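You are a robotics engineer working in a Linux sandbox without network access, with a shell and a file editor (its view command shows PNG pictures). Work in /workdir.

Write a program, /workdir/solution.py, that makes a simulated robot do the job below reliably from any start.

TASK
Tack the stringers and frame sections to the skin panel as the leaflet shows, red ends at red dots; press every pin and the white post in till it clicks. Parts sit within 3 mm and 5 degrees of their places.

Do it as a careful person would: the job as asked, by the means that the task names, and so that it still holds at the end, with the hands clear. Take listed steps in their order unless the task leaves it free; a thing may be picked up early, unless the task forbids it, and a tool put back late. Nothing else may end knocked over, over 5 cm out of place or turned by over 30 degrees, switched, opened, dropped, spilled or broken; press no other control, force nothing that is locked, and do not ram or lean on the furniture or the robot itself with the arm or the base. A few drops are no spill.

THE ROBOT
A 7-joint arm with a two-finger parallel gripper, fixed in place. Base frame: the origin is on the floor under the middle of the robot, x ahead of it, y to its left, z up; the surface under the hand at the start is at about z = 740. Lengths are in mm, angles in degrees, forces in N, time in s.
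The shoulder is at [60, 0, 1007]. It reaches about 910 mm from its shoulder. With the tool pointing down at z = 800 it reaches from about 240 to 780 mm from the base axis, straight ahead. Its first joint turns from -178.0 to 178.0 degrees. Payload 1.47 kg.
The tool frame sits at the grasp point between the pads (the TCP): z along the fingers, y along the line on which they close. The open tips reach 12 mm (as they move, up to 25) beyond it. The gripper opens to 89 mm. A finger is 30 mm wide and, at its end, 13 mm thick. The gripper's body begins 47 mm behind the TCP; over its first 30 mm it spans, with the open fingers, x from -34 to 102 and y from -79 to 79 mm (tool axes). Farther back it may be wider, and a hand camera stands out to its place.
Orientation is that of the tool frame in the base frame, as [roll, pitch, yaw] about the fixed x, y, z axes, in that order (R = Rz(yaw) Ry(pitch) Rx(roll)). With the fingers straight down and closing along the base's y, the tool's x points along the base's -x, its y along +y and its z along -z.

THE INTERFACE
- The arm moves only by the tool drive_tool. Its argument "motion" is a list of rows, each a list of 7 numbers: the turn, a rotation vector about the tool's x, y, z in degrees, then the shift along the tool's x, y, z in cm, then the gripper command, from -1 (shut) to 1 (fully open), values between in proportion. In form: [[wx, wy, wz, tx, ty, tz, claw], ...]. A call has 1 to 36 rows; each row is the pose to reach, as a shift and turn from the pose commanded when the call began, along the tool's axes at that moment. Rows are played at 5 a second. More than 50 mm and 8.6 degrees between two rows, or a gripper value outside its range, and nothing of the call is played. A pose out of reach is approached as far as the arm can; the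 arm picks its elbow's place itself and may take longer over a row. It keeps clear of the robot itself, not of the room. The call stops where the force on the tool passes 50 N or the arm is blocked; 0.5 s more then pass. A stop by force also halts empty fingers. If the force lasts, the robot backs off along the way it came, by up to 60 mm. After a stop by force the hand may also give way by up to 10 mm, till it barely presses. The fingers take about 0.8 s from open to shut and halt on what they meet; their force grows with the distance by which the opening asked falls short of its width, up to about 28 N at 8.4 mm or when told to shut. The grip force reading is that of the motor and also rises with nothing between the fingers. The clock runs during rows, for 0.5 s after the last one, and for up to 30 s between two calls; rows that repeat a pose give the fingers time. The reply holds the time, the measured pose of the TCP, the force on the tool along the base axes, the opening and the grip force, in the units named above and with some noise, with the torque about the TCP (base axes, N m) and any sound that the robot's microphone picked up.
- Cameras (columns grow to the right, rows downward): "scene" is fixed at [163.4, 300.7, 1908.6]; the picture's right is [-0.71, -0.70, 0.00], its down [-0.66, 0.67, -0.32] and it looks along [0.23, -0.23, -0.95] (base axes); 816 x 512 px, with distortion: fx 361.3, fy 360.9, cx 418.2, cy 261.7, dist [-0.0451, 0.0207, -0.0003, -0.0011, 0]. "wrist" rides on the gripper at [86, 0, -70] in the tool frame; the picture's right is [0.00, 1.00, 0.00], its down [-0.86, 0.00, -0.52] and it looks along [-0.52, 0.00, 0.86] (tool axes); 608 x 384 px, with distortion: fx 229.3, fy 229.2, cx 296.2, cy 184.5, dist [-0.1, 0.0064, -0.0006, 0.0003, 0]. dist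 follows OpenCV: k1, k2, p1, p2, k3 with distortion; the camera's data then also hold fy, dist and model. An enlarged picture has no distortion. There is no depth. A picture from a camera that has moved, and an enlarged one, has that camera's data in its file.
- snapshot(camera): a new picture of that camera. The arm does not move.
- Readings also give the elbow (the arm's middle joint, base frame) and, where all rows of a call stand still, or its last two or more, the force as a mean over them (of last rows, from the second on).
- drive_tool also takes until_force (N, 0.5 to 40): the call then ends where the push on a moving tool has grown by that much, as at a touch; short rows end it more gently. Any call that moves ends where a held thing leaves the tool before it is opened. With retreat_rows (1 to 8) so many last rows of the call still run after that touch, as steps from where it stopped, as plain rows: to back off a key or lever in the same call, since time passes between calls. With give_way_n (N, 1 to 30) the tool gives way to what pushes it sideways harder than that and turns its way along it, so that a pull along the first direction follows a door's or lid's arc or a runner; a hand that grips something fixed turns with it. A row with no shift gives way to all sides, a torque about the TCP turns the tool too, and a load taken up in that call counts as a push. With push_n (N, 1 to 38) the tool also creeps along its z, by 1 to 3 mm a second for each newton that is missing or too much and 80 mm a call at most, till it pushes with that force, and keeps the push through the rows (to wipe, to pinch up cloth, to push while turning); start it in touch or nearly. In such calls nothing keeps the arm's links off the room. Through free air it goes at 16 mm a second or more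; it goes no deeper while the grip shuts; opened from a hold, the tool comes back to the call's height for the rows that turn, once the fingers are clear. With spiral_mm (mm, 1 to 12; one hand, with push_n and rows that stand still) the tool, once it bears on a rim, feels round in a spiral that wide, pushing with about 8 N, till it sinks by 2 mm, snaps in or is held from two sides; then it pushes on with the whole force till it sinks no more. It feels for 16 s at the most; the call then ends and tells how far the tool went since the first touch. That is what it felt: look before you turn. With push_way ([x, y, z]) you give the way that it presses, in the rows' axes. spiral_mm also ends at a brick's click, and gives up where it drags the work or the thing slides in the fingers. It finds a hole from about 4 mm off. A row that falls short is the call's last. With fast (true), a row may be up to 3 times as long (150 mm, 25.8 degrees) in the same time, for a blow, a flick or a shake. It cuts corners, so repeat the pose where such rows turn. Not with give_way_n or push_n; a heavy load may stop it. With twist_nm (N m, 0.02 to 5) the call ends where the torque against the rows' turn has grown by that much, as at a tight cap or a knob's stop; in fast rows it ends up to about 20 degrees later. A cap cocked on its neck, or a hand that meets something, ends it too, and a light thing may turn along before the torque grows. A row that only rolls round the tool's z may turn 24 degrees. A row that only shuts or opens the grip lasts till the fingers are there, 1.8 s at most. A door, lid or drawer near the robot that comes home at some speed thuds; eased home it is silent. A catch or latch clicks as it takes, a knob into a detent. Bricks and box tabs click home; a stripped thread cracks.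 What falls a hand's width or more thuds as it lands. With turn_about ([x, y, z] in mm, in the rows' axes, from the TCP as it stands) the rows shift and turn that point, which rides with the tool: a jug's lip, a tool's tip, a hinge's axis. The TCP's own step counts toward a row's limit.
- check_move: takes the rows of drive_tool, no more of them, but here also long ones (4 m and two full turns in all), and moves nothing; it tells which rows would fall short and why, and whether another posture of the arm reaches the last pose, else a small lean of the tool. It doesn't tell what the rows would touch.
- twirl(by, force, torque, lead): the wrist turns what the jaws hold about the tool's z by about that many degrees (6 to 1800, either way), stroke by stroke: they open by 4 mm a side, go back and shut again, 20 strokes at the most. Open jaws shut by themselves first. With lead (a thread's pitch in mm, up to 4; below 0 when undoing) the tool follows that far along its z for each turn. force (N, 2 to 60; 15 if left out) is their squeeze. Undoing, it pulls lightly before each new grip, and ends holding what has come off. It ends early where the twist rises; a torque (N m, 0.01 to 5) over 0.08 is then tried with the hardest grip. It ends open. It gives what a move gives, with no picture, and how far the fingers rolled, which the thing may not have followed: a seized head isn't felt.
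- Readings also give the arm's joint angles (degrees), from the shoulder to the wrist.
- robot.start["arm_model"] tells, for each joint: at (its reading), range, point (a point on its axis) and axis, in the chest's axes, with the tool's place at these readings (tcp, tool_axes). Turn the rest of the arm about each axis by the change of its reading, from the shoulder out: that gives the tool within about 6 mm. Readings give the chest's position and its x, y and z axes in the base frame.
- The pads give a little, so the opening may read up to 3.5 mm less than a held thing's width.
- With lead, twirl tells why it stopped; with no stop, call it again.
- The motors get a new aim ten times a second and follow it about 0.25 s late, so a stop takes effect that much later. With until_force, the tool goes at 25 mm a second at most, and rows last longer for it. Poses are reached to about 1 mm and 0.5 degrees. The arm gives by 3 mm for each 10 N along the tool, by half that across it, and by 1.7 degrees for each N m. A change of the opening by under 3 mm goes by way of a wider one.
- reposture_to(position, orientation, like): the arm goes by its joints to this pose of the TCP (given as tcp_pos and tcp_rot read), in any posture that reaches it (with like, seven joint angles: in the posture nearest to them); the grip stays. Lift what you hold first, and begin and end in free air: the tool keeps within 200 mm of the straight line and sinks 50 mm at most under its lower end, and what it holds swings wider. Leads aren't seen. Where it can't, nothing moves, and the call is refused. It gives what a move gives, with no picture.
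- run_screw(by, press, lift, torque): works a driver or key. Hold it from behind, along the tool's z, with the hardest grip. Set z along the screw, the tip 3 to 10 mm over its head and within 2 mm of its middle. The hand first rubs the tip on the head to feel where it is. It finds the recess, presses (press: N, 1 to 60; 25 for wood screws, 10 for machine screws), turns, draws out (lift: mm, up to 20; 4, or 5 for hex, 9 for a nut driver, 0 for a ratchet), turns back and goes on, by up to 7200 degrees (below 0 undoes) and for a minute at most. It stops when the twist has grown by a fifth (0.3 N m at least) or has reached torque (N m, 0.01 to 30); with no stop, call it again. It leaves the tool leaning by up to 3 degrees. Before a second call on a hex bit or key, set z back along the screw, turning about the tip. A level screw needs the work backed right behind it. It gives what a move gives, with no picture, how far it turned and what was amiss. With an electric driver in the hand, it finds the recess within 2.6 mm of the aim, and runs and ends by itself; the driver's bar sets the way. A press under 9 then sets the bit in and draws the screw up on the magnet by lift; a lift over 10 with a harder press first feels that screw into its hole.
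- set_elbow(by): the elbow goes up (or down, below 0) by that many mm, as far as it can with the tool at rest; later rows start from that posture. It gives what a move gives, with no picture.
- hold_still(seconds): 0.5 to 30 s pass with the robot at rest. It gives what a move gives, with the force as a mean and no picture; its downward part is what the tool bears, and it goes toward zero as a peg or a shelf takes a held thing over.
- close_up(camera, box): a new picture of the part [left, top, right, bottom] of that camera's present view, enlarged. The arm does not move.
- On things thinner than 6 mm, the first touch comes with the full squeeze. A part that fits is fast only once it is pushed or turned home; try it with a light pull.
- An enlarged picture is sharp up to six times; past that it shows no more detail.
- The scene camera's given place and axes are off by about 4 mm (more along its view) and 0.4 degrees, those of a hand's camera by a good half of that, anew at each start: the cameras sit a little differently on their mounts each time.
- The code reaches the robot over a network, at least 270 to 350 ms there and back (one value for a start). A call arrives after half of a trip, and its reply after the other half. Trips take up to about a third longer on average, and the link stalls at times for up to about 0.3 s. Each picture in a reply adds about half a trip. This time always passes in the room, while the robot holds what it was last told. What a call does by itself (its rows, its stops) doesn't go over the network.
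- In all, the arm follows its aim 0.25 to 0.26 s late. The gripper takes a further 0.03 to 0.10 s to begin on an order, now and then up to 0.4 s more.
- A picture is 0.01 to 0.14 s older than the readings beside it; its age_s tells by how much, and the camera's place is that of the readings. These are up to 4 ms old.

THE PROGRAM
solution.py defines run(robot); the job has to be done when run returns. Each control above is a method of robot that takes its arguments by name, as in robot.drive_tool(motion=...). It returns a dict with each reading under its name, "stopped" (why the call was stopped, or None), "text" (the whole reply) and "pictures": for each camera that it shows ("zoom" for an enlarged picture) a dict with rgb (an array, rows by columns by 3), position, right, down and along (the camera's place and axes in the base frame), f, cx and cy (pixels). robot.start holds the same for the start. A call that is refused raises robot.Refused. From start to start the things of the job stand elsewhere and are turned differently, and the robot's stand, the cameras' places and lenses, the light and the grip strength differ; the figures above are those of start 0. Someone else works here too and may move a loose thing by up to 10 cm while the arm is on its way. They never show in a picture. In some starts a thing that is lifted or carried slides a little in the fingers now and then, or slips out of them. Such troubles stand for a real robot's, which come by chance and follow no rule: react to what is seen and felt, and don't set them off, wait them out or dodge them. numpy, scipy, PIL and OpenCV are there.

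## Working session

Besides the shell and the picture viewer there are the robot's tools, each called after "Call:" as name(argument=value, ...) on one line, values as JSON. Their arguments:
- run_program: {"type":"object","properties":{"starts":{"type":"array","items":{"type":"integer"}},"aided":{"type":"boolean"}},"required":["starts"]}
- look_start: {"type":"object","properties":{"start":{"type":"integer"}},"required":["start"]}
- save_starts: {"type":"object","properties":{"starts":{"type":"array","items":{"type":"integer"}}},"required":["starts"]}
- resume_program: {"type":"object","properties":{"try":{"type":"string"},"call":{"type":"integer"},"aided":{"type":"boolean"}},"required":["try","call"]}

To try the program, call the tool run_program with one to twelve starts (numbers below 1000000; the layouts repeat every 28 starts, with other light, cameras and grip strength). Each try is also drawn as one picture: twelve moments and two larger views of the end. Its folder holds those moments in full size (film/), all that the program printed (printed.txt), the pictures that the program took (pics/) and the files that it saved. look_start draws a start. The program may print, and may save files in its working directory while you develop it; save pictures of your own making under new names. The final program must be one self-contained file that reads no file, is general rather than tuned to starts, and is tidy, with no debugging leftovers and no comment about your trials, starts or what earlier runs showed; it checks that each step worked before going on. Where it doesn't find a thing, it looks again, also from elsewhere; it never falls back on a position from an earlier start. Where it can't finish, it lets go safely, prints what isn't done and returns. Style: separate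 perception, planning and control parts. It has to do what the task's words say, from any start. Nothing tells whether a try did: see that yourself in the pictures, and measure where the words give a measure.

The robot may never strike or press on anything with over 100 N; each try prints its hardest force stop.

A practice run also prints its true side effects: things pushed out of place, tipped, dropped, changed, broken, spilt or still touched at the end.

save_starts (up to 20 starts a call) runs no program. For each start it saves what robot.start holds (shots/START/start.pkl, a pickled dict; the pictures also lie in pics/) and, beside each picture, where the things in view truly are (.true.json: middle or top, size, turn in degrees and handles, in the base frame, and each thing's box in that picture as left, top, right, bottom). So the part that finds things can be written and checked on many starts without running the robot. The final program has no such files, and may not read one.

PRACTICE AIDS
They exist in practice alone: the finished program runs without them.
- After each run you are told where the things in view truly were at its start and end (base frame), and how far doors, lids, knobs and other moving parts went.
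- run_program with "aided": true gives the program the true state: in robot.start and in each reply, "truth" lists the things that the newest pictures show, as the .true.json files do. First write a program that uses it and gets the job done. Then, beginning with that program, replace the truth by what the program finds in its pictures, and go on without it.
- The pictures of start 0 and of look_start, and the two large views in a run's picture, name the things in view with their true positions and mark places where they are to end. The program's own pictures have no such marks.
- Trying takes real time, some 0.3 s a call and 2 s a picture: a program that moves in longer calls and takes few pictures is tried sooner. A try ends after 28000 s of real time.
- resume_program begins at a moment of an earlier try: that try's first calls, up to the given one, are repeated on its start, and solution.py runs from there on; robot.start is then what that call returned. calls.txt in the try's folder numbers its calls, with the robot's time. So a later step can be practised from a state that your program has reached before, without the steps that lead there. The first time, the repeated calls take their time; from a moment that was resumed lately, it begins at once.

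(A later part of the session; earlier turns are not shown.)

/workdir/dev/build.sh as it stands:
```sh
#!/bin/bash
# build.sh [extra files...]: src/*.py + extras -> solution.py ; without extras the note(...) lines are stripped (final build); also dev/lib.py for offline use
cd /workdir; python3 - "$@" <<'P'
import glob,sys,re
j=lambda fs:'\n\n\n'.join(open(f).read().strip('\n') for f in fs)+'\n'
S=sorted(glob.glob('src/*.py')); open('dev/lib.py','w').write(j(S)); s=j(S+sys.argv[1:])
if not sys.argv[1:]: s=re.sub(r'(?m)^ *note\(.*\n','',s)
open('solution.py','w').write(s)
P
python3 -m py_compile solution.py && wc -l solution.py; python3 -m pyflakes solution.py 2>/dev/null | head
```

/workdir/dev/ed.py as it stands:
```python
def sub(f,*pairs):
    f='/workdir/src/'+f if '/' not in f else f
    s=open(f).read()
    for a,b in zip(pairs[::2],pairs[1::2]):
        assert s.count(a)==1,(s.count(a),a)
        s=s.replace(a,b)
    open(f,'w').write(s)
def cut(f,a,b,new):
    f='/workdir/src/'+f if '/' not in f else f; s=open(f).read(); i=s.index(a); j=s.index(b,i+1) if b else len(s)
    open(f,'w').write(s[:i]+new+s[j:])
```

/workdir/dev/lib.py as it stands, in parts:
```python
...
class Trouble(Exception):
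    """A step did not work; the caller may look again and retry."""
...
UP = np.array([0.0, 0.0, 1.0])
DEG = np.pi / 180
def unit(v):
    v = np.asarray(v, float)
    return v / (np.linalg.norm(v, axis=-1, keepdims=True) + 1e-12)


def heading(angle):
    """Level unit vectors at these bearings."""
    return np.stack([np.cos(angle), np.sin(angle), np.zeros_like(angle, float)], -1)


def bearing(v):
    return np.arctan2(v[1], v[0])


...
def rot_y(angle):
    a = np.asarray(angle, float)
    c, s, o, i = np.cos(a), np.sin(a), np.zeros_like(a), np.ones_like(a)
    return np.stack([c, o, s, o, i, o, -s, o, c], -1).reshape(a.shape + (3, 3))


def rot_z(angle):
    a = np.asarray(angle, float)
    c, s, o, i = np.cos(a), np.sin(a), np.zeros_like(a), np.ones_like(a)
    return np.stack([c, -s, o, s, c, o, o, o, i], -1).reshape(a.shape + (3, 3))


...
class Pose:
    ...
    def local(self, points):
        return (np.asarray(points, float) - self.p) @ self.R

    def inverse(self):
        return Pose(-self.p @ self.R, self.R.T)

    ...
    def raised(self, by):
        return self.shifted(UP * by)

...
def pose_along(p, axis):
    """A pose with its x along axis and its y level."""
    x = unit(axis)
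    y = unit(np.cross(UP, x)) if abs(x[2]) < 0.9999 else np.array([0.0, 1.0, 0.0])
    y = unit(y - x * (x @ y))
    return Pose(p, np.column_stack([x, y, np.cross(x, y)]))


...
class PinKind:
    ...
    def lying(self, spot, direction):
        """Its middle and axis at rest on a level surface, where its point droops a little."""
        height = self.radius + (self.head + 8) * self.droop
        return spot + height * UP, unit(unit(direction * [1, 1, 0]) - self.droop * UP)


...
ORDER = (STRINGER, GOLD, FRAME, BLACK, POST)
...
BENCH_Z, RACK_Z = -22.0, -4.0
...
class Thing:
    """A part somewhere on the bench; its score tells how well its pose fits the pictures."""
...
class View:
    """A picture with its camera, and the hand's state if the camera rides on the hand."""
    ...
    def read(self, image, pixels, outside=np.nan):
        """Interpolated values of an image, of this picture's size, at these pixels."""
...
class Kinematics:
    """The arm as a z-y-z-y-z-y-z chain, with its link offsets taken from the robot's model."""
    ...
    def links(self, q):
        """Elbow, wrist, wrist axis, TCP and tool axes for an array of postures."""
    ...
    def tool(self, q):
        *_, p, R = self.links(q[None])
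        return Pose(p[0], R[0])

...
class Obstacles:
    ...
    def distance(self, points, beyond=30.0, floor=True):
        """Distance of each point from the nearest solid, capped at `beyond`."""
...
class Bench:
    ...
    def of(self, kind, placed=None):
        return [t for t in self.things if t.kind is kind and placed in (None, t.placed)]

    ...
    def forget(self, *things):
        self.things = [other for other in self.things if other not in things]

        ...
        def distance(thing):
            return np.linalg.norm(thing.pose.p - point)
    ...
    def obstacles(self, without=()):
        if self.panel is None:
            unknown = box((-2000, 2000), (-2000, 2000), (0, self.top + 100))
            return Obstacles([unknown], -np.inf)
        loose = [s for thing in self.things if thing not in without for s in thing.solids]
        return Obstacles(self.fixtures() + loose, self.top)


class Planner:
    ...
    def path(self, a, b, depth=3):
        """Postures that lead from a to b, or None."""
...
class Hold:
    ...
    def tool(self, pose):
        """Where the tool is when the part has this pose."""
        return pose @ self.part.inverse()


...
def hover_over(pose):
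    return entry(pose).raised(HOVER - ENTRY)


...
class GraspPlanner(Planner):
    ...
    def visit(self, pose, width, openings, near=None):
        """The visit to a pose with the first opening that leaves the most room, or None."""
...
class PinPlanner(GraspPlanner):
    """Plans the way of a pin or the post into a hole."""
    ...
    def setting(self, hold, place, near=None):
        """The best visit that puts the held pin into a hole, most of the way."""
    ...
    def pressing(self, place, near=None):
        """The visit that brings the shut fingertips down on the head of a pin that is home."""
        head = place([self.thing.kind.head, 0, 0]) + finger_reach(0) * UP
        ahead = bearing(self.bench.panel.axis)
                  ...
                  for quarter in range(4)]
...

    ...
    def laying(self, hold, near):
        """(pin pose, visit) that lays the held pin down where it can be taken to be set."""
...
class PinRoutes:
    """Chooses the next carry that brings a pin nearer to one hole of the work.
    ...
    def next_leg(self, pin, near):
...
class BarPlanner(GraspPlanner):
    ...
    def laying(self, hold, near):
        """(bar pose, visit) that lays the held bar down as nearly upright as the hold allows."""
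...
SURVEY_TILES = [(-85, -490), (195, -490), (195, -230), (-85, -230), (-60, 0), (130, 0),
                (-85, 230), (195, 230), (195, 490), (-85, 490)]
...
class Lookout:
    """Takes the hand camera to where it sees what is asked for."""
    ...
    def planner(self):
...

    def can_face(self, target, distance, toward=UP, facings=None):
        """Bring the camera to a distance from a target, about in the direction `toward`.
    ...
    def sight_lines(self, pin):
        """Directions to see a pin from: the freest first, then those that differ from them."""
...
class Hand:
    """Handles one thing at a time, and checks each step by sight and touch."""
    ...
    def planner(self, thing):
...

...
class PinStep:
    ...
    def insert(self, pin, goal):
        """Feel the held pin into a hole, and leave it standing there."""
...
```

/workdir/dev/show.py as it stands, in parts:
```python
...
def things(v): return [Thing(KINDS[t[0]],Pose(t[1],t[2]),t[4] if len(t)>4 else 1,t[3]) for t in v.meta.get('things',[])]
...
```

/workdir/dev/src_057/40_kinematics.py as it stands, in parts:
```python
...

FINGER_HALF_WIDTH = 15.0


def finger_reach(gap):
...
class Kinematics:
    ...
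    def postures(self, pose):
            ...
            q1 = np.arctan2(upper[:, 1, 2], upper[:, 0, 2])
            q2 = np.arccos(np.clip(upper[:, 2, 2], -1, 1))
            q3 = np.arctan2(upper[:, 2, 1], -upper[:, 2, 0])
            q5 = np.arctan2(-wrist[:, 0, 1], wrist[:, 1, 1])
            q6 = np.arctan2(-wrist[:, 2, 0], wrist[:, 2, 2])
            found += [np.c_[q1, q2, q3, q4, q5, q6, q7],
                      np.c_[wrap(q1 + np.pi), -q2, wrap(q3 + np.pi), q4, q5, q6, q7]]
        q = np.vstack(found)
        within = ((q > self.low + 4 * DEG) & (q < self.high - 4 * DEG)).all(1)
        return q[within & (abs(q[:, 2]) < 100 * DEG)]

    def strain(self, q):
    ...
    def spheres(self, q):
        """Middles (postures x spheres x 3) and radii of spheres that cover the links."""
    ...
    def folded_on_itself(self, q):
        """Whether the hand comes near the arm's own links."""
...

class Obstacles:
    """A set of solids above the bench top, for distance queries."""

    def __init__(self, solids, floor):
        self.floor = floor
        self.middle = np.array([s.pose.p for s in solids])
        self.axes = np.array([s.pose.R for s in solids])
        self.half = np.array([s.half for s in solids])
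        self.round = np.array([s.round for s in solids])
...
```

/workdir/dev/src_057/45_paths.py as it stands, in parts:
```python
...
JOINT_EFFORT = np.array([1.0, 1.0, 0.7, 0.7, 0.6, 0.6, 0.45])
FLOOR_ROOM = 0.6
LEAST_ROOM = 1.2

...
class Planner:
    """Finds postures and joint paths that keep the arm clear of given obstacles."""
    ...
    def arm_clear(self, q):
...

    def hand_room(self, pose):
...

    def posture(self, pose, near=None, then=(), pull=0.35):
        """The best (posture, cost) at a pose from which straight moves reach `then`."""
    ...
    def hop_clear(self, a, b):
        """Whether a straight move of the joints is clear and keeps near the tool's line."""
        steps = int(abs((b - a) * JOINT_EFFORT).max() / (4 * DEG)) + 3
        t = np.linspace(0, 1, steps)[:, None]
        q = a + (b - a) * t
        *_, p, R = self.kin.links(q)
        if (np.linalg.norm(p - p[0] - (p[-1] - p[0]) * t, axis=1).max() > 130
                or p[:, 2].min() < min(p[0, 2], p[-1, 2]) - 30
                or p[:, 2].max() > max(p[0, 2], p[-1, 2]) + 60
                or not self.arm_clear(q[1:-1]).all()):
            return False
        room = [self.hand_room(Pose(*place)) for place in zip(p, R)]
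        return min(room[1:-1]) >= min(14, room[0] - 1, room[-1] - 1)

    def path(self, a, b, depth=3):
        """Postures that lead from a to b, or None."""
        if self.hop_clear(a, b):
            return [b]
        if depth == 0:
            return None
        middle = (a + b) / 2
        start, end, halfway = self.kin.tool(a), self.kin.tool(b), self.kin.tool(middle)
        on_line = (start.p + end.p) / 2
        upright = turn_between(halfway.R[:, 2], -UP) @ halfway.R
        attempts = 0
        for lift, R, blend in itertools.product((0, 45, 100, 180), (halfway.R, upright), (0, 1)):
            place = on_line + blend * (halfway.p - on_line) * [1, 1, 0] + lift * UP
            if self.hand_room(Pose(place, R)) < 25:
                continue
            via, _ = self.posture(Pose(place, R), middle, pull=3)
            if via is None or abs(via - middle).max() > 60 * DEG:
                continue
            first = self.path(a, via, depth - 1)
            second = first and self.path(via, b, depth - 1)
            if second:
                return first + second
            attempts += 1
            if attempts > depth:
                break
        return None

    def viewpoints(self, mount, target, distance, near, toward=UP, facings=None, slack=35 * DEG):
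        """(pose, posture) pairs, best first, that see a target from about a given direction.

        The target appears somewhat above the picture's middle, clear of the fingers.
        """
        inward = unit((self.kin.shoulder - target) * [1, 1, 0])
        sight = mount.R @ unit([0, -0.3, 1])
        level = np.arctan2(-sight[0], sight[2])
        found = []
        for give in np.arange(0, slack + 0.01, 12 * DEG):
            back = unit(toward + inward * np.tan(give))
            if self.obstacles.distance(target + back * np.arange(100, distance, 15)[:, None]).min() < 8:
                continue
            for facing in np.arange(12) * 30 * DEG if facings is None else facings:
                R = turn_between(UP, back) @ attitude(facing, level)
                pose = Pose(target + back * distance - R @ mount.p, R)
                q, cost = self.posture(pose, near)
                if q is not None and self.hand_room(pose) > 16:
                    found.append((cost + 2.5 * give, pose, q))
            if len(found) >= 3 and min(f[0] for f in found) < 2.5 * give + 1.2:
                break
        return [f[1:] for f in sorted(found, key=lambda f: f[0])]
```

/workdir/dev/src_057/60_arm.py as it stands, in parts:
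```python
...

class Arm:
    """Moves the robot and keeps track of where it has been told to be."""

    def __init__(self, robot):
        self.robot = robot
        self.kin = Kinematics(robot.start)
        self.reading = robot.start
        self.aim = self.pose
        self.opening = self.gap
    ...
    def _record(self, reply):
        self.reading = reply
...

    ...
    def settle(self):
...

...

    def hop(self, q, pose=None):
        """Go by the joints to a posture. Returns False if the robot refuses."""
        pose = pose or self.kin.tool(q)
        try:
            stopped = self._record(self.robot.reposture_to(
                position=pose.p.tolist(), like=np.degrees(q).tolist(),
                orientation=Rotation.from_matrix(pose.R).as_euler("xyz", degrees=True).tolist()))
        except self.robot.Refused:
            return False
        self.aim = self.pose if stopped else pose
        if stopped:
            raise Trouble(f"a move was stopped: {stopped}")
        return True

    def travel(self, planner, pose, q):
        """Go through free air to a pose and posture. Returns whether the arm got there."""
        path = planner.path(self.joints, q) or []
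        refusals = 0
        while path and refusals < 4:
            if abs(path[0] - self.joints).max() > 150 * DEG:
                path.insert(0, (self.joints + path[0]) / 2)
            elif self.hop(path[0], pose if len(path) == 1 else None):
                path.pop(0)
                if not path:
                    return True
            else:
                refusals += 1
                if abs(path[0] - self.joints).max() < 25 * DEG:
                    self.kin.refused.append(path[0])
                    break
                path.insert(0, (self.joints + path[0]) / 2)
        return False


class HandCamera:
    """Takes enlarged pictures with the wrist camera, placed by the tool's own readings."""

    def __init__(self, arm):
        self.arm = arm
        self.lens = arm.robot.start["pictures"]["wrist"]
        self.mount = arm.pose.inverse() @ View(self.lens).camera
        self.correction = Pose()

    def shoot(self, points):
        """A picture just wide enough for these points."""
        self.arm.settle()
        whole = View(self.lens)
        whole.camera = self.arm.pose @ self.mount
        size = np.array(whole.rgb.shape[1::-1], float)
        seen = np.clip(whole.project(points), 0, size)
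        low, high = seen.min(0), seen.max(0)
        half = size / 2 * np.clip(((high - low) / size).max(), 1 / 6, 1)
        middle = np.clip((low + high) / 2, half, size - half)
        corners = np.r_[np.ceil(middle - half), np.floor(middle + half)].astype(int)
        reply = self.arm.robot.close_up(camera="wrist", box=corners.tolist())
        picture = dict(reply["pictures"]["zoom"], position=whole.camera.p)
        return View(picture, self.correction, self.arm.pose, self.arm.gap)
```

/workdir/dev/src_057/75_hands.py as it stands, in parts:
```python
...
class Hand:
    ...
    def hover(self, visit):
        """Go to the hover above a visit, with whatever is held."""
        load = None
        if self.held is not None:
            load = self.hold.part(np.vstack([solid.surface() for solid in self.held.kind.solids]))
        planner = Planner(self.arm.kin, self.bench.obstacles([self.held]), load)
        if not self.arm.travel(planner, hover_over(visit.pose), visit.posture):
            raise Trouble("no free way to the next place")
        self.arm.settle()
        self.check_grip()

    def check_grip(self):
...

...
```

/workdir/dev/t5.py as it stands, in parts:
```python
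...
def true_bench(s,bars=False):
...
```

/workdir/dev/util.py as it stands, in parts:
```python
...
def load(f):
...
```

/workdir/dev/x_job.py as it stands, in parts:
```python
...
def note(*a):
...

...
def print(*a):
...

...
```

View /workdir/pics/a.png

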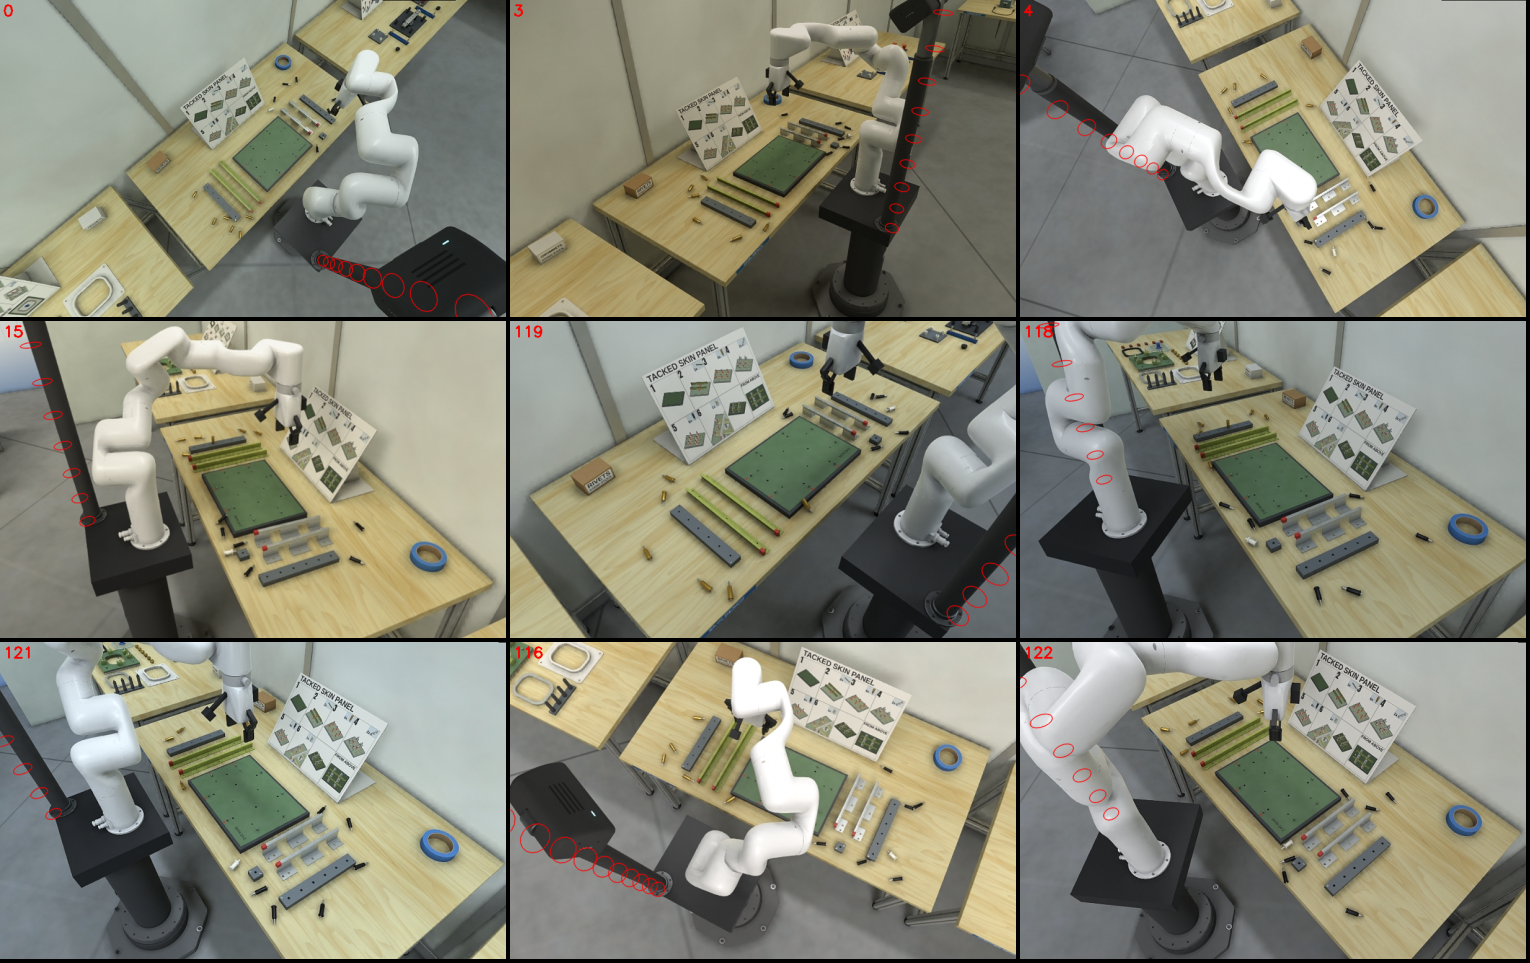

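```bash
cd /workdir; cat > dev/t61.py <<'E'
import sys; sys.path.insert(0,'dev')
from lib import *; from util import *
np.set_printoptions(precision=0,suppress=True,linewidth=170)
kin=Kinematics(pickle.load(open('shots/0/start.pkl','rb')))
M=np.array([-100,165.])
def feats(q):
    q=np.radians(np.atleast_2d(q)); e,w,ax,p,R=kin.links(q)
    up=rot_z(q[:,0])@rot_y(q[:,1])@rot_z(q[:,2]); fore=up@rot_y(q[:,3])
    return e,up[:,:,1],fore
def md(q): return np.linalg.norm(feats(q)[0][:,:2]-M,axis=1)
print(kin.upper,kin.fore,kin.hand)
L=json.load(open('runs/058_start18/log.json'))
for c in L['calls']:
    if c['stopped'] and 'block' in c['stopped']:
        e,h,f=feats(c['joint angles']); print('block',e[0],md(c['joint angles']),(np.r_[M,e[0,2]]-e[0])@f[0])
ok=[];ref=[];hops=[]
for f in sorted(glob.glob('runs/05*/log.json')+glob.glob('runs/04*/log.json')):
    L=json.load(open(f)); prev=None
    for c in L.get('calls',[]):
        if c.get('joint angles'):
            if c['k']=='reposture_to' and not c['stopped'] and prev is not None: hops.append((prev,c['joint angles'],c['kw']['like']))
            prev=c['joint angles']; ok.append(prev)
    for r in L['refused']:
        if 'like' in r['kw']: ref.append((r['q'],r['kw']['like']))
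ok=np.array(ok); d=md(ok); print(len(ok),np.percentile(d,[0,.01,.1,.5,1,5,20]))
t=np.linspace(0,1,15)[:,None]
H=np.array(hops); dm=np.array([md(a+(b-a)*t).min() for a,b,_ in H]); print('hops',len(H),np.percentile(dm,[0,.01,.1,.5,1,5,20]), [(x,(dm<x).sum()) for x in (100,120,140,160,180,200)])
for i in np.argsort(dm)[:8]: print(dm[i].round(),H[i,0],H[i,1])
seen=set()
for a,b in ref:
    a,b=np.array(a),np.array(b); k=tuple((b/10).round())
    if k in seen: continue
    seen.add(k); print('ref',md(a+(b-a)*t).min().round(),md(b),a,b)
S=np.array([pickle.load(open(f,'rb'))['joint angles'] for f in glob.glob('shots/*/start.pkl')]); print('starts',np.sort(md(S))[:12])
E
python3 dev/t61.py
```

```text
[ 52.  -0. 293.] [-77.  -0. 343.] [-76.  -0. 247.]
block [  35.  176. 1246.] [135.] [  37. -118.  -54.]
block [  32.  175. 1246.] [132.] [  36. -115.  -55.]
block [  31.  174. 1247.] [131.] [  36. -113.  -56.]
block [  29.  174. 1247.] [129.] [  36. -110.  -58.]
block [  29.  174. 1247.] [129.] [  36. -109.  -58.]
block [  23.  171. 1248.] [123.] [  34. -101.  -62.]
55152 [ 32.  48.  87. 130. 154. 193. 232.]
hops 15846 [  3.   6.  48.  86. 104. 164. 210.] [(100, np.int64(148)), (120, np.int64(255)), (140, np.int64(426)), (160, np.int64(686)), (180, np.int64(1337)), (200, np.int64(2324))]
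3.0 [ -86.  -59.   19.  160.   40.   62. -104.] [-31. -60.  18. 162.  10.  68. -14.]
4.0 [ -86.  -58.   19.  160.   40.   62. -105.] [-30. -60.  17. 162.   9.  68. -13.]
7.0 [ -84.  -56.   12.  156.   31.   70. -127.] [-26. -59.  17. 159.   8.  74. -21.]
8.0 [ -84.  -57.   13.  157.   31.   70. -127.] [-27. -59.  18. 159.   9.  74. -22.]
8.0 [ -84.  -56.   13.  156.   31.   70. -127.] [-27. -59.  18. 159.   9.  74. -22.]
23.0 [ -83.  -83.   22.  162.   41.   88. -117.] [-11. -56.  12. 153.   6.  84.  -3.]
32.0 [-23.  -3.   6. 121.  -1.  40. -59.] [-38. -60.  -1. 161.   8.  59. -84.]
32.0 [-38. -60.  -1. 161.   8.  59. -84.] [  6. -45.   1. 153. -12.  67.   9.]
ref 87.0 [87.] [-34.  -8.   6. 130.   2.  30. -46.] [ -62.  -43.   -0.  152.   18.   56. -112.]
ref 59.0 [60.] [ -56.  -39.   -2.  150.   14.   52. -103.] [-61. -56.  -0. 162.  18.  52. -87.]
ref 66.0 [66.] [ -56.  -39.   -2.  150.   14.   52. -103.] [-58. -47.  -1. 156.  16.  52. -95.]
ref 77.0 [77.] [ -56.  -39.   -2.  150.   14.   52. -103.] [-57. -43.  -1. 153.  15.  52. -99.]
ref 46.0 [53.] [-56. -43.  -2. 153.  14.  52. -98.] [-58. -64.   0. 168.  16.  51. -68.]
ref 48.0 [48.] [-56. -43.  -2. 153.  14.  52. -98.] [-57. -54.  -1. 160.  15.  51. -83.]
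ref 57.0 [57.] [-56. -43.  -2. 153.  14.  52. -98.] [-56. -49.  -2. 157.  15.  51. -91.]
ref 39.0 [84.] [-94. -83.  30. 168.  54.  73. -78.] [-24. -70.  15. 165.  10.  77.   7.]
ref 89.0 [89.] [-94. -83.  30. 168.  54.  73. -78.] [-59. -77.  22. 166.  32.  75. -36.]
ref 125.0 [125.] [-76. -80.  26. 167.  42.  74. -56.] [-68. -78.  24. 167.  37.  74. -46.]
ref 35.0 [35.] [ -49.  -28.    8.  160. -149.  -37.   42.] [ -42.  -50.   23.  168. -155.  -29.  120.]
ref 46.0 [46.] [ -47.  -46.   20.  167. -150.  -32.   95.] [ -45.  -48.   21.  167. -153.  -31.  108.]
ref 36.0 [36.] [ -55.  -28.   14.  160. -148.  -38.   42.] [ -44.  -51.   24.  168. -154.  -30.  119.]
ref 49.0 [49.] [ -50.  -46.   23.  166. -149.  -33.   95.] [ -47.  -49.   24.  167. -152.  -31.  107.]
ref 226.0 [253.] [ 90.   9. -59. 144.  53.  -7.  29.] [ 35.  -7. -25. 155.  31.   0.  86.]
ref 143.0 [143.] [ -26.  -13.  -53.  118.  -11.   69. -100.] [ -64.  -20.  -63.  125.  -24.   58. -124.]
ref 136.0 [153.] [-35.  -7.   8. 130.   2.  31. -46.] [ -83.  -45.   17.  151.   33.   62. -124.]
ref 184.0 [184.] [ 16. -10.  12. 152. -16.  30. -86.] [-24. -20.  -0. 163. -98.  -2. -86.]
ref 216.0 [216.] [ 67.  30.  -1. 136.   7. -36.  -2.] [ 19. -18.  -1. 161. -98.  -1. -84.]
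ref 236.0 [236.] [ 43.   6.  -1. 149. -45. -19. -43.] [ 31.  -6.  -1. 155. -71. -10. -64.]
ref 236.0 [270.] [ 32.  -6.  -1. 156. -66. -10. -69.] [  1.   3.  14. 140. -94.  -2. -90.]
ref 220.0 [220.] [ 24. -10. -14. 155.  48.  25.  69.] [ 10. -27. -32. 161. 112. -12.  60.]
ref 246.0 [299.] [ 44. -13. -20. 165.  18.   1.  92.] [ 11.   9.  -5. 134. 105. -21. 105.]
ref 260.0 [260.] [ 80. -44.  -2. 137. -14.  88.  94.] [ 98. -18.  19. 120.  -7.  70.  58.]
ref 222.0 [222.] [68. 52.  3. 60. 24. 88. 50.] [ 63.   7.  -4. 135. -58.  22. -90.]
ref 228.0 [236.] [ 66.  29.   1. 136.   8. -36.  -3.] [ 49. -15.  -4. 157. -64.  39. -63.]
ref 281.0 [281.] [ 40.  23. -16. 115.  92.  -1.   3.] [ 11.   3. -17. 141.  64.  16.  94.]
ref 189.0 [189.] [   4.    4.    5.  137. -120.   15.   40.] [ -11.  -20.    3.  155. -143.  -24.  -60.]
ref 129.0 [143.] [-31.  -7.   4. 130.   0.  31. -45.] [ -80.  -44.   14.  151.   30.   61. -123.]
ref 85.0 [219.] [-76. -46.  21. 139.  -7. 100. -48.] [ 27. -22.   1. 142. -38.  59.  87.]
ref 78.0 [168.] [-75. -46.  21. 139.  -7. 100. -47.] [  3. -32.  11. 138. -17.  90.  29.]
ref 58.0 [218.] [-73. -46.  22. 139.  -7.  99. -46.] [ 26. -42.  25. 138.   3. 100.  27.]
ref 174.0 [174.] [ 62.  -5.   2. 153.  76.  -0.  79.] [101.   3.   5. 157. 128. -44.  36.]
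ref 110.0 [185.] [-28. -17.  -1. 123. -13.  82. 124.] [-83. -55.  55. 166.  65.  91. 132.]
starts [171. 173. 176. 179. 190. 197. 198. 207. 211. 211. 214. 215.]
```

```bash
cd /workdir; cat > dev/t62.py <<'E'
exec(open('dev/t61.py').read().split("print(kin.upper")[0])
for f in sorted(glob.glob('runs/05*/log.json')+glob.glob('runs/04*/log.json')):
    L=json.load(open(f)); Q=np.array([c['joint angles'] for c in L.get('calls',[]) if c.get('joint angles')])
    if len(Q) and md(Q).min()<110: print(f[5:-9],md(Q).min().round(),Q[md(Q).argmin()],len(L['refused']))
E
python3 dev/t62.py
```

```text
043_start28 84.0 [-33. -42.   0. 146.  14.  72. -77.] 0
044_start1 32.0 [-38. -60.  -1. 161.   8.  59. -84.] 0
044_start4 62.0 [-55. -46.  -3. 155.  13.  52. -94.] 16
044_start5 57.0 [ -47.  -46.   20.  167. -150.  -32.   95.] 12
044_start8 48.0 [-34. -64.   2. 165.  36.  78. -80.] 0
046_start11 80.0 [-35. -44.  -8. 155.  29.  72. -89.] 0
046_start12 91.0 [-30. -42.  -2. 155.  35.  67. -85.] 0
049_start13 104.0 [-25. -75.  -9. 165.  -5.  68. -71.] 0
049_start28 45.0 [-31. -60.  18. 162.  10.  68. -14.] 3
049_start33 80.0 [-26. -55.  -3. 162.  32.  70. -78.] 0
049_start35 91.0 [-26. -62. -12. 161.  -5.  58. -74.] 0
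049_start39 87.0 [-27. -61. -11. 161.  -4.  58. -75.] 0
049_start8 91.0 [-25. -65.  -5. 166.  29.  74. -74.] 0
050_start56 84.0 [-32. -48. -25. 152.  -7.  54. -91.] 1
050_start57 79.0 [-36. -43.  -7. 155.  30.  72. -90.] 0
050_start59 91.0 [-26. -59. -15. 163.  21.  74. -79.] 5
050_start60 86.0 [-32. -48. -25. 152.  -8.  54. -91.] 2
050_start61 75.0 [-27. -56.  -2. 162.  33.  70. -78.] 0
050_start63 90.0 [-26. -61. -11. 161.  -5.  58. -74.] 0
051_start68 82.0 [-35. -41.   2. 155.  38.  68. -88.] 0
051_start84 85.0 [-33. -42.   0. 145.  14.  72. -77.] 0
055_start112 87.0 [-32. -42.  -1. 146.  14.  72. -77.] 0
055_start180 82.0 [-35. -41.   3. 155.  38.  68. -87.] 1
056_start113 80.0 [-35. -43.  -8. 155.  30.  72. -90.] 0
056_start116 50.0 [-30. -60.  17. 162.   9.  68. -13.] 4
056_start117 102.0 [-18. -39.  24. 164.  44.  39. 150.] 0
056_start120 91.0 [-25. -64.  -4. 166.  30.  73. -73.] 0
058_start18 59.0 [-27. -59.  18. 159.   9.  74. -22.] 6
058_start20 59.0 [-27. -59.  18. 159.   9.  74. -22.] 0
058_start25 91.0 [ -26.  -47.   -6.  159.    3.   62. -135.] 3
```

Call:
save_starts(starts=[18,19,20,21,22,23,24,25,26,27])

```text
shots/18: start.pkl, pics/000_scene.true.json, pics/000_wrist.true.json
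shots/19: start.pkl, pics/000_scene.true.json, pics/000_wrist.true.json
shots/20: start.pkl, pics/000_scene.true.json, pics/000_wrist.true.json
shots/21: start.pkl, pics/000_scene.true.json, pics/000_wrist.true.json
shots/22: start.pkl, pics/000_scene.true.json, pics/000_wrist.true.json
shots/23: start.pkl, pics/000_scene.true.json, pics/000_wrist.true.json
shots/24: start.pkl, pics/000_scene.true.json, pics/000_wrist.true.json
shots/25: start.pkl, pics/000_scene.true.json, pics/000_wrist.true.json
shots/26: start.pkl, pics/000_scene.true.json, pics/000_wrist.true.json
shots/27: start.pkl, pics/000_scene.true.json, pics/000_wrist.true.json
```

```bash
cd /workdir; cat dev/t5.py; cat dev/t52.py; grep -n 'arm_clear\|doubtful\|folded_on' src/*.py
```

```text
import sys,time; sys.path.insert(0,'dev')
from lib import *; from util import *
def true_bench(s,bars=False):
    st=pickle.load(open(f'/workdir/shots/{s}/start.pkl','rb')); P=true_panel(s); P.p[2]=762; b=Bench(P); b.leaflet=LEAFLET.at(Pose([255,-20,BENCH_Z]))
    T={}
    for c in ('scene','wrist'):
        for t in json.load(open(f'/workdir/shots/{s}/pics/000_{c}.true.json'))['things']: T[tuple(t['centre'])]=t
    for t in T.values():
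        if 'pin' in t['name'] or 'post' in t['name']:
            k,p=true_pin(t)
            if t['tilt']>=86 and t['tilt']<=91 and p.p[2]<751: p=pose_along(*k.lying(np.r_[p.p[:2],740],p.axis))
            b.things.append(Thing(k,p))
    return Kinematics(st),b,np.radians(st['joint angles'])
if __name__=='__main__':
  for s in map(int,sys.argv[1:]):
    kin,b,q=true_bench(s); P=b.panel; out=[]; worst=0
    for kind in ORDER:
        for place in kind.places:
            place=P@place
            if isinstance(kind,BarKind): b.things.append(Thing(kind,place,placed=True)); continue
            L=b.of(kind,False); t0=time.time()
            if not L: b.things.append(Thing(kind,pose_along(*kind.lying(P([-60,300,BENCH_Z]),P.axis)))); L=b.of(kind,False)
            R=PinRoutes(kin,b,kind,place)
            legs=[(R.next_leg(t,q),t) for t in L]; worst=max(worst,time.time()-t0)
            leg,th=min(legs,key=lambda x:x[0].carries/2+(x[0].hold.cost+x[0].taking.cost)/10 if x[0] else 6)
            tag=''
            for _ in range(4):
                if leg is None: tag+='X'+str(P.local(th.pose.p).round()); break
                tag+='XDRS'[leg.carries]
                g=PinPlanner(kin,b,th)
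                if leg.goal is None:
                    t0=time.time(); pose,v=g.laying(leg.hold,leg.taking.posture); worst=max(worst,time.time()-t0)
                    if v is None: tag+='!'; break
                    th.pose=pose
                else:
                    th.pose=leg.goal.raised(4)
                    if leg.goal is place: break
                leg=R.next_leg(th,q)
            if not PinPlanner(kin,b,th).pressing(place): tag+='P!'
            out.append(tag); th.pose=place; th.placed=True
    print(s,*out,'worst %.1f'%worst,flush=True)
import sys; sys.path.insert(0,'dev')
from lib import *; from util import *; from show import things
def bench_at(run,n):
    V,P,L=views(run); v=[v for v in V if v.n<=n][-1]; b=Bench(P); b.things=things(v); b.leaflet=Solid(Pose(*L['leaflet']),LEAFLET.half)
    s=int(run.split('start')[1]); import os
    st=pickle.load(open(f'shots/{s if os.path.exists(f"shots/{s}") else s%28+112}/start.pkl','rb'))
    return Kinematics(st),b,np.radians(st['joint angles'])
if __name__=='__main__':
    kin,b,q=bench_at('051_start69',236)
    bar=[t for t in b.of(STRINGER) if b.panel.local(t.pose.p)[1]>500][0]
    p=BarPlanner(kin,b,bar); print(b.panel.local(bar.pose.p),bar.pose.roll/DEG,bar.pose.axis@b.panel.R,bar.pose.p)
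    kind,pose=bar.kind,bar.pose
    heel=pose(kind.section[1]); ground=pose_along(heel,pose.axis*[1,1,0])
    landing=level_grid(ground,(-kind.half_length,kind.half_length),(kind.edge-kind.web[1]-6,-2),5,6)
    print(heel[2]-b.top,p.obstacles.distance(landing).min(),p.rocking(q)[0])
    for t in b.things: print(t.kind.name[:3],b.panel.local(t.pose.p).round(),end=';')
src/40_kinematics.py:121:    def folded_on_itself(self, q):
src/40_kinematics.py:136:    def doubtful(self, q):
src/40_kinematics.py:139:        doubtful = np.hypot(elbow[:, 0] + 100, abs(elbow[:, 1]) - 260) < 170
src/40_kinematics.py:141:            doubtful |= abs(q - posture)[:, :6].max(1) < 8 * DEG
src/40_kinematics.py:142:        return doubtful
src/45_paths.py:96:    def arm_clear(self, q):
src/45_paths.py:99:        return (room > 8) & ~self.kin.folded_on_itself(q)
src/45_paths.py:114:        cost[~self.arm_clear(q) | self.kin.doubtful(q)] = np.inf
src/45_paths.py:123:            cost[(change.min(1) > 32 * DEG) | ~self.arm_clear(last)] = np.inf
src/45_paths.py:135:                or not self.arm_clear(q[1:-1]).all()):
```

```bash
cd /workdir; cat > dev/t63.py <<'E'
# offline travel rehearsal: counts places without a viewpoint / path, and mast distance
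import sys,time; sys.path.insert(0,'dev')
from t5 import *
import lib
M=np.array([-100,165.])
class FakeArm:
    def __init__(s,kin,q): s.kin=kin; s.joints=q; s.mast=1e9; s.hops=0; s.bad=[]
    @property
    def pose(s): return s.kin.tool(s.joints)
    def travel(s,planner,pose,q):
        path=planner.path(s.joints,q)
        if not path: s.last=(planner,s.joints,q); return False
        for b in path:
            Q=s.joints+(b-s.joints)*np.linspace(0,1,15)[:,None]; s.mast=min(s.mast,np.linalg.norm(s.kin.links(Q)[0][:,:2]-M,axis=1).min()); s.joints=b; s.hops+=1
        return True
def rehearse(s,seed=0):
    kin,b,q=true_bench(s); P=b.panel; arm=FakeArm(kin,q); st=pickle.load(open(f'shots/{s}/start.pkl','rb')); out=[]; rng=np.random.default_rng(s+seed)
    L=Lookout.__new__(Lookout); L.arm,L.bench=arm,b; L.camera=type('C',(),{})(); L.camera.mount=arm.pose.inverse()@View(st['pictures']['wrist']).camera
    H=Hand(arm,b,L); arm.settle=lambda:0; arm.gap=10
    def hover(v,tag):
        try: H.hover(v)
        except Trouble: out.append('nopath:'+tag); arm.bad.append(arm.last); arm.joints=v.posture
    for k in range(4):
        toward=P.R@unit(UP+.35*(k>0)*heading(2.1*k))
        for x,y in SURVEY_TILES:
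            if not L.can_face(P([x,y,BENCH_Z]),370,toward,bearing(P.axis)+np.radians([0,15,-15,40,-40])): out.append(f'tile{k}{x,y}')
    for kind in ORDER:
        for place in kind.places:
            place=P@place
            if isinstance(kind,BarKind): b.things.append(Thing(kind,place,placed=True)); continue
            T=b.of(kind,False)
            if seed or not T:
                while 1:
                    p=P([rng.uniform(-185,0 if seed%2 else 200),rng.uniform(-450,450),BENCH_Z])
                    if b.obstacles().distance(p[None]+6*UP,40,floor=False)[0]>30: break
                b.forget(*T[:1]); th=Thing(kind,pose_along(*kind.lying(p,heading(np.float64(rng.uniform(0,6.3)))))); b.things.append(th)
                if not L.can_face(p,380): out.append('search')
            else: th=T[0]
            R=PinRoutes(kin,b,kind,place)
            for _ in range(4):
                n=0
                for t in L.sight_lines(th):
                    n+=L.can_face(th.pose.p,200,t)
                    if n==2: break
                if n<2: out.append(f'view{n}')
                leg=R.next_leg(th,arm.joints)
                if leg is None: out.append('X'+str(P.local(th.pose.p).round()[:2])); break
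                hover(leg.taking,'take'); H.held,H.hold=th,leg.hold; g=PinPlanner(kin,b,th)
                if leg.goal is None: pose,v=g.laying(leg.hold,arm.joints)
                else: pose,v=leg.goal.raised(4),g.setting(leg.hold,leg.goal,arm.joints)
                if v is None: out.append('noroom'); H.held=None; break
                hover(v,'set' if leg.goal else 'lay'); H.held=None; th.pose=pose
                if leg.goal is place: break
            th.pose=place; v=PinPlanner(kin,b,th).pressing(place,arm.joints)
            hover(v,'press') if v else out.append('P!')
            th.placed=True
    return out,arm
if __name__=='__main__':
    for a in sys.argv[2:]:
        t0=time.time(); out,arm=rehearse(int(a),int(sys.argv[1])); print(a,'mast',int(arm.mast),'hops',arm.hops,'t',int(time.time()-t0),*out,flush=True)
E
dev/build.sh >/dev/null; export OMP_NUM_THREADS=1 OPENBLAS_NUM_THREADS=1; (python3 dev/t63.py 1 18 20 25 0 6 2 > /tmp/a1 2>&1 &  python3 dev/t63.py 0 18 20 25 26 6 2 > /tmp/a2 2>&1; wait); cat /tmp/a1 /tmp/a2
```

```text
18 mast 10 hops 175 t 13 nopath:set
20 mast 4 hops 175 t 12
25 mast 34 hops 163 t 10
0 mast 35 hops 187 t 12
6 mast 125 hops 173 t 10
2 mast 139 hops 169 t 10 tile3(195, -490)
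18 mast 10 hops 154 t 12 nopath:set
20 mast 4 hops 165 t 11
25 mast 34 hops 162 t 10
26 mast 83 hops 152 t 11
6 mast 125 hops 173 t 11
2 mast 139 hops 177 t 11 tile3(195, -490)
```

```bash
cd /workdir; cat dev/ed.py | head -20; cat > /tmp/e1.py <<'E'
import sys; sys.path.insert(0,'dev'); from ed import *
sub('src/40_kinematics.py','''FINGER_HALF_WIDTH = 15.0
''','''FINGER_HALF_WIDTH = 15.0
MAST = np.array([-100.0, 165.0])
''')
cut('src/40_kinematics.py','    def folded_on_itself','class Obstacles','''    def own_room(self, q):
        """How far the elbow is clear of the stand's mast, and the hand of the arm's own links."""
        elbow, wrist, _, tcp, R = self.links(q)
        marks = np.array([(0, 0, 10), (0, 45, -70), (0, -45, -70), (75, 0, -90), (0, 0, -160)])
        hand = tcp[:, None] + marks @ R.transpose(0, 2, 1)
        foot = np.broadcast_to(self.shoulder - 270 * UP, elbow.shape)
        top = np.broadcast_to(self.shoulder, elbow.shape)
        room = np.minimum(np.linalg.norm(elbow[:, :2] - MAST, axis=1) - 160,
                          (168 * DEG - q[:, 3]) * np.linalg.norm(self.fore))
        for a, b, width in ((foot, top, 125), (top, elbow, 125),
                            (elbow, elbow + 0.8 * (wrist - elbow), 105)):
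            line, offset = (b - a)[:, None], hand - a[:, None]
            t = np.clip((offset * line).sum(2) / (line * line).sum(2), 0, 1)
            room = np.minimum(room, np.linalg.norm(offset - t[..., None] * line, axis=2).min(1) - width)
        return room

    def doubtful(self, q):
        """Whether the robot has refused such a posture."""
        refused = np.reshape(self.refused, (-1, 1, q.shape[1]))
        return (abs(q - refused)[..., :6].max(2) < 8 * DEG).any(0)


''')
sub('src/45_paths.py','''    def arm_clear(self, q):
        middles, radii = self.kin.spheres(q)
        room = (self.obstacles.distance(middles, beyond=100) - radii).min(1)
        return (room > 8) & ~self.kin.folded_on_itself(q)
''','''    def arm_room(self, q):
        """For each posture, the room that the arm has to spare; below 0 it is not clear."""
        middles, radii = self.kin.spheres(q)
        room = (self.obstacles.distance(middles, beyond=100) - radii).min(1) - 8
        return np.minimum(room, self.kin.own_room(q))
''','cost[~self.arm_clear(q) | self.kin.doubtful(q)]','cost[(self.arm_room(q) < 0) | self.kin.doubtful(q)]',
'| ~self.arm_clear(last)]','| (self.arm_room(last) < 0)]',
'''        """Whether a straight move of the joints is clear and keeps near the tool's line."""''',
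'''        """Whether a straight move of the joints keeps near the tool's line and is clear.

        From a tight spot it is enough that it gets no tighter.
        """''',
'''                or p[:, 2].max() > max(p[0, 2], p[-1, 2]) + 60
                or not self.arm_clear(q[1:-1]).all()):
            return False
''','''                or p[:, 2].max() > max(p[0, 2], p[-1, 2]) + 60):
            return False
        room = self.arm_room(q)
        if room[1:-1].min() < min(0, room[0] - 1):
            return False
''')
E
python3 /tmp/e1.py; dev/build.sh; export OMP_NUM_THREADS=1 OPENBLAS_NUM_THREADS=1; (python3 dev/t63.py 1 18 20 25 0 6 2 26 1 4 > /tmp/a1 2>&1 &  python3 dev/t63.py 0 18 20 25 26 6 2 0 1 4 > /tmp/a2 2>&1; wait); cat /tmp/a1 /tmp/a2
```

```text
def sub(f,*pairs):
    f='/workdir/src/'+f if '/' not in f else f
    s=open(f).read()
    for a,b in zip(pairs[::2],pairs[1::2]):
        assert s.count(a)==1,(s.count(a),a)
        s=s.replace(a,b)
    open(f,'w').write(s)
def cut(f,a,b,new):
    f='/workdir/src/'+f if '/' not in f else f; s=open(f).read(); i=s.index(a); j=s.index(b,i+1) if b else len(s)
    open(f,'w').write(s[:i]+new+s[j:])
3071 solution.py
18 mast 159 hops 176 t 29 tile0(130, 0) tile0(-85, 230) tile0(195, 230) tile0(195, 490) tile0(-85, 490) tile1(-60, 0) tile1(130, 0) tile1(-85, 230) tile1(195, 230) tile1(195, 490) tile1(-85, 490) nopath:set
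20 mast 160 hops 182 t 20 tile1(-60, 0) tile1(130, 0) tile1(-85, 230) tile1(195, 230)
25 mast 160 hops 163 t 20 tile1(130, 0) tile1(-85, 230) tile1(195, 230) tile1(195, 490) tile1(-85, 490) tile2(195, 230) tile2(195, 490) tile2(-85, 490)
0 mast 159 hops 199 t 13 tile1(-60, 0)
6 mast 160 hops 172 t 10
2 mast 160 hops 172 t 10 tile3(195, -490)
26 mast 159 hops 190 t 18 tile1(-60, 0) tile1(130, 0) tile1(-85, 230) tile1(195, 230) tile1(195, 490) tile1(-85, 490)
1 mast 160 hops 198 t 11
4 mast 159 hops 183 t 12 tile1(-60, 0)
18 mast 159 hops 151 t 26 tile0(130, 0) tile0(-85, 230) tile0(195, 230) tile0(195, 490) tile0(-85, 490) tile1(-60, 0) tile1(130, 0) tile1(-85, 230) tile1(195, 230) tile1(195, 490) tile1(-85, 490) nopath:set
20 mast 160 hops 172 t 19 tile1(-60, 0) tile1(130, 0) tile1(-85, 230) tile1(195, 230)
25 mast 160 hops 161 t 20 tile1(130, 0) tile1(-85, 230) tile1(195, 230) tile1(195, 490) tile1(-85, 490) tile2(195, 230) tile2(195, 490) tile2(-85, 490)
26 mast 160 hops 155 t 17 tile1(-60, 0) tile1(130, 0) tile1(-85, 230) tile1(195, 230) tile1(195, 490) tile1(-85, 490)
6 mast 160 hops 174 t 12
2 mast 160 hops 180 t 11 tile3(195, -490)
0 mast 159 hops 176 t 12 tile1(-60, 0)
1 mast 160 hops 177 t 11
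4 mast 159 hops 174 t 12 tile1(-60, 0)
```

```bash
cd /workdir; cat > /tmp/e2.py <<'E'
import sys; sys.path.insert(0,'dev'); from ed import *
sub('src/45_paths.py','''    def path(self, a, b, depth=3):
        """Postures that lead from a to b, or None."""
''','''    def path(self, a, b):
        """Postures that lead from a to b, or None."""
        return self.plain_path(a, b) or self.detour(a, b)

    def plain_path(self, a, b, depth=3):
        """A path that keeps near the straight one, or None."""
''','first = self.path(a, via','first = self.plain_path(a, via','first and self.path(via','first and self.plain_path(via',
'''    def viewpoints(''','''    def detour(self, a, b):
        """A path found by growing a tree of short hops from each end, or None."""
        def nearest(tree, q):
            return min(tree, key=lambda branch: np.linalg.norm((branch[-1] - q) * JOINT_EFFORT))

        rng, trees = np.random.default_rng(0), ([[a]], [[b]])
        for attempt in range(600):
            own, other = trees[attempt % 2], trees[1 - attempt % 2]
            target = a + (b - a) * rng.random()
            target += (EASY_POSTURE - target) * rng.random() * [0, 1, 1, 1, 1, 1, 0]
            target += rng.normal(size=7) * 15 * DEG / JOINT_EFFORT
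            branch = nearest(own, target)
            step = target - branch[-1]
            q = branch[-1] + step * min(1, 30 * DEG / np.linalg.norm(step * JOINT_EFFORT))
            if (self.kin.within_range(q) and self.arm_room(q[None])[0] > 0
                    and self.hand_room(self.kin.tool(q)) > 25 and self.hop_clear(branch[-1], q)):
                own.append(branch + [q])
                if self.hop_clear(nearest(other, q)[-1], q):
                    way = own[-1] + nearest(other, q)[::-1]
                    return self.shortened(way if own is trees[0] else way[::-1])
        return None

    def shortened(self, way):
        """The postures of a way after its first, without those that can be skipped."""
        path, here = [], 0
        while here < len(way) - 1:
            here = next(i for i in range(len(way) - 1, here, -1)
                        if i == here + 1 or self.hop_clear(way[here], way[i]))
            path.append(way[here])
        return path

    def viewpoints(''',
'''        inward = unit((self.kin.shoulder - target) * [1, 1, 0])
''','''        outward = (target - self.kin.shoulder) * [1, 1, 0]
        easier = unit(outward) * (1 if np.linalg.norm(outward) < 380 else -1)
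''','toward + inward * np.tan(give)','toward + easier * np.tan(give)',
'''FLOOR_ROOM = 0.6
''','''EASY_POSTURE = np.radians([0, 0, 0, 110, 0, 70, 0])
FLOOR_ROOM = 0.6
''')
sub('src/40_kinematics.py','''        within = ((q > self.low + 4 * DEG) & (q < self.high - 4 * DEG)).all(1)
        return q[within & (abs(q[:, 2]) < 100 * DEG)]
''','''        return q[self.within_range(q)]

    def within_range(self, q):
        return (((q > self.low + 4 * DEG) & (q < self.high - 4 * DEG)).all(-1)
                & (abs(q[..., 2]) < 100 * DEG))
''')
E
python3 /tmp/e2.py; dev/build.sh; python3 - <<'P'
import re
s=open('/workdir/dev/t63.py').read()
s=s.replace("class FakeArm","D=[]\n_d=Planner.detour\ndef detour(s,a,b):\n    t=time.time(); r=_d(s,a,b); D.append((len(r) if r else 0,round(time.time()-t,1))); return r\nPlanner.detour=detour\nclass FakeArm").replace("*out,flush=True)","*out,D,flush=True); D.clear()")
open('/workdir/dev/t63.py','w').write(s)
P
export OMP_NUM_THREADS=1 OPENBLAS_NUM_THREADS=1; (python3 dev/t63.py 1 18 20 25 0 6 2 26 1 4 > /tmp/a1 2>&1 &  python3 dev/t63.py 0 18 20 25 26 6 2 0 1 4 > /tmp/a2 2>&1; wait); cat /tmp/a1 /tmp/a2
```

```text
3111 solution.py
18 mast 160 hops 180 t 12 [(2, 0.0)]
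20 mast 160 hops 180 t 12 [(2, 0.0)]
25 mast 160 hops 165 t 10 []
0 mast 160 hops 184 t 12 [(2, 0.0)]
6 mast 160 hops 172 t 10 []
2 mast 160 hops 172 t 10 tile3(195, -490) []
26 mast 161 hops 181 t 11 []
1 mast 160 hops 193 t 11 []
4 mast 160 hops 173 t 11 [(2, 0.0)]
18 mast 160 hops 160 t 11 [(3, 0.1)]
20 mast 160 hops 170 t 11 [(2, 0.0)]
25 mast 160 hops 166 t 10 []
26 mast 160 hops 152 t 10 []
6 mast 160 hops 174 t 11 []
2 mast 160 hops 180 t 11 tile3(195, -490) []
0 mast 160 hops 168 t 10 [(2, 0.0)]
1 mast 160 hops 172 t 10 []
4 mast 160 hops 166 t 11 [(2, 0.0)]
```

```bash
cd /workdir; cat > /tmp/e3.py <<'E'
import sys; sys.path.insert(0,'dev'); from ed import *
cut('src/60_arm.py','    def hop(','class HandCamera','''    def hop(self, q, pose=None):
        """Go by the joints to a posture. Returns why the arm did not get there, or None."""
        pose = pose or self.kin.tool(q)
        try:
            stopped = self._record(self.robot.reposture_to(
                position=pose.p.tolist(), like=np.degrees(q).tolist(),
                orientation=Rotation.from_matrix(pose.R).as_euler("xyz", degrees=True).tolist()))
        except self.robot.Refused:
            return REFUSED
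        self.aim = self.pose if stopped else pose
        return stopped

    def travel(self, planner, pose, q):
        """Go through free air to a pose and posture. Returns whether the arm got there.

        A long hop that is refused is halved; from one that meets something the arm goes back.
        """
        path, halvings = planner.path(self.joints, q) or [], 0
        while path and halvings < 5:
            before = self.joints
            length = abs(path[0] - before).max()
            failure = (REFUSED if length > 150 * DEG
                       else self.hop(path[0], pose if len(path) == 1 else None))
            if not failure:
                path.pop(0)
                if not path:
                    return True
            elif failure == REFUSED and length > 25 * DEG:
                halvings += 1
                path.insert(0, (before + path[0]) / 2)
            elif "left the tool" in failure:
                break
            else:
                self.kin.refused.append(path[0])
                if failure != REFUSED:
                    note('TROUBLE blocked', failure)
                    self.hop(before)
                break
        return False


''')
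sub('src/60_arm.py','''class Arm:''','''REFUSED = "refused"


class Arm:''')
sub('src/75_hands.py','''        if not self.arm.travel(planner, hover_over(visit.pose), visit.posture):
            raise Trouble("no free way to the next place")
        self.arm.settle()
        self.check_grip()
''','''        arrived = self.arm.travel(planner, hover_over(visit.pose), visit.posture)
        self.arm.settle()
        self.check_grip()
        if not arrived:
            raise Trouble("no free way to the next place")
''')
E
python3 /tmp/e3.py; dev/build.sh dev/x_log.py dev/x_job.py; export OMP_NUM_THREADS=1 OPENBLAS_NUM_THREADS=1; (timeout 550 python3 dev/t63.py 3 112 113 114 115 116 117 118 119 120 121 122 123 124 125 126 127 128 129 18 19 20 21 22 23 24 25 26 27 > /tmp/a1 2>&1 &  timeout 550 python3 dev/t63.py 2 112 113 114 115 116 117 118 119 120 121 122 123 124 125 126 127 128 129 18 19 20 21 22 23 24 25 26 27 > /tmp/a2 2>&1; wait); cat /tmp/a1 /tmp/a2 | sed 's/mast 1[56][0-9] //; s/hops [0-9]* //' | grep -v 't [0-9]* \[\]$'
```

```text
3227 solution.py
112 t 11 [(2, 0.0)]
114 t 10 tile3(195, -490) []
116 t 12 [(2, 0.0), (4, 0.1)]
120 t 10 [(3, 0.0)]
123 t 11 [(2, 0.0), (3, 0.1)]
125 t 10 [(2, 0.0)]
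19 t 10 [(3, 0.0)]
20 t 13 [(2, 0.0), (2, 0.0), (2, 0.1), (3, 0.0)]
24 t 15 nopath:take nopath:set [(0, 0.7), (0, 0.8)]
112 t 12 [(2, 0.0)]
114 t 11 tile3(195, -490) []
116 t 10 [(2, 0.0)]
119 t 11 nopath:set [(5, 0.2), (0, 0.7)]
120 t 11 [(3, 0.0)]
123 t 10 [(2, 0.0), (3, 0.1)]
125 t 10 [(2, 0.0)]
19 t 10 [(3, 0.0)]
20 t 12 [(2, 0.0)]
```

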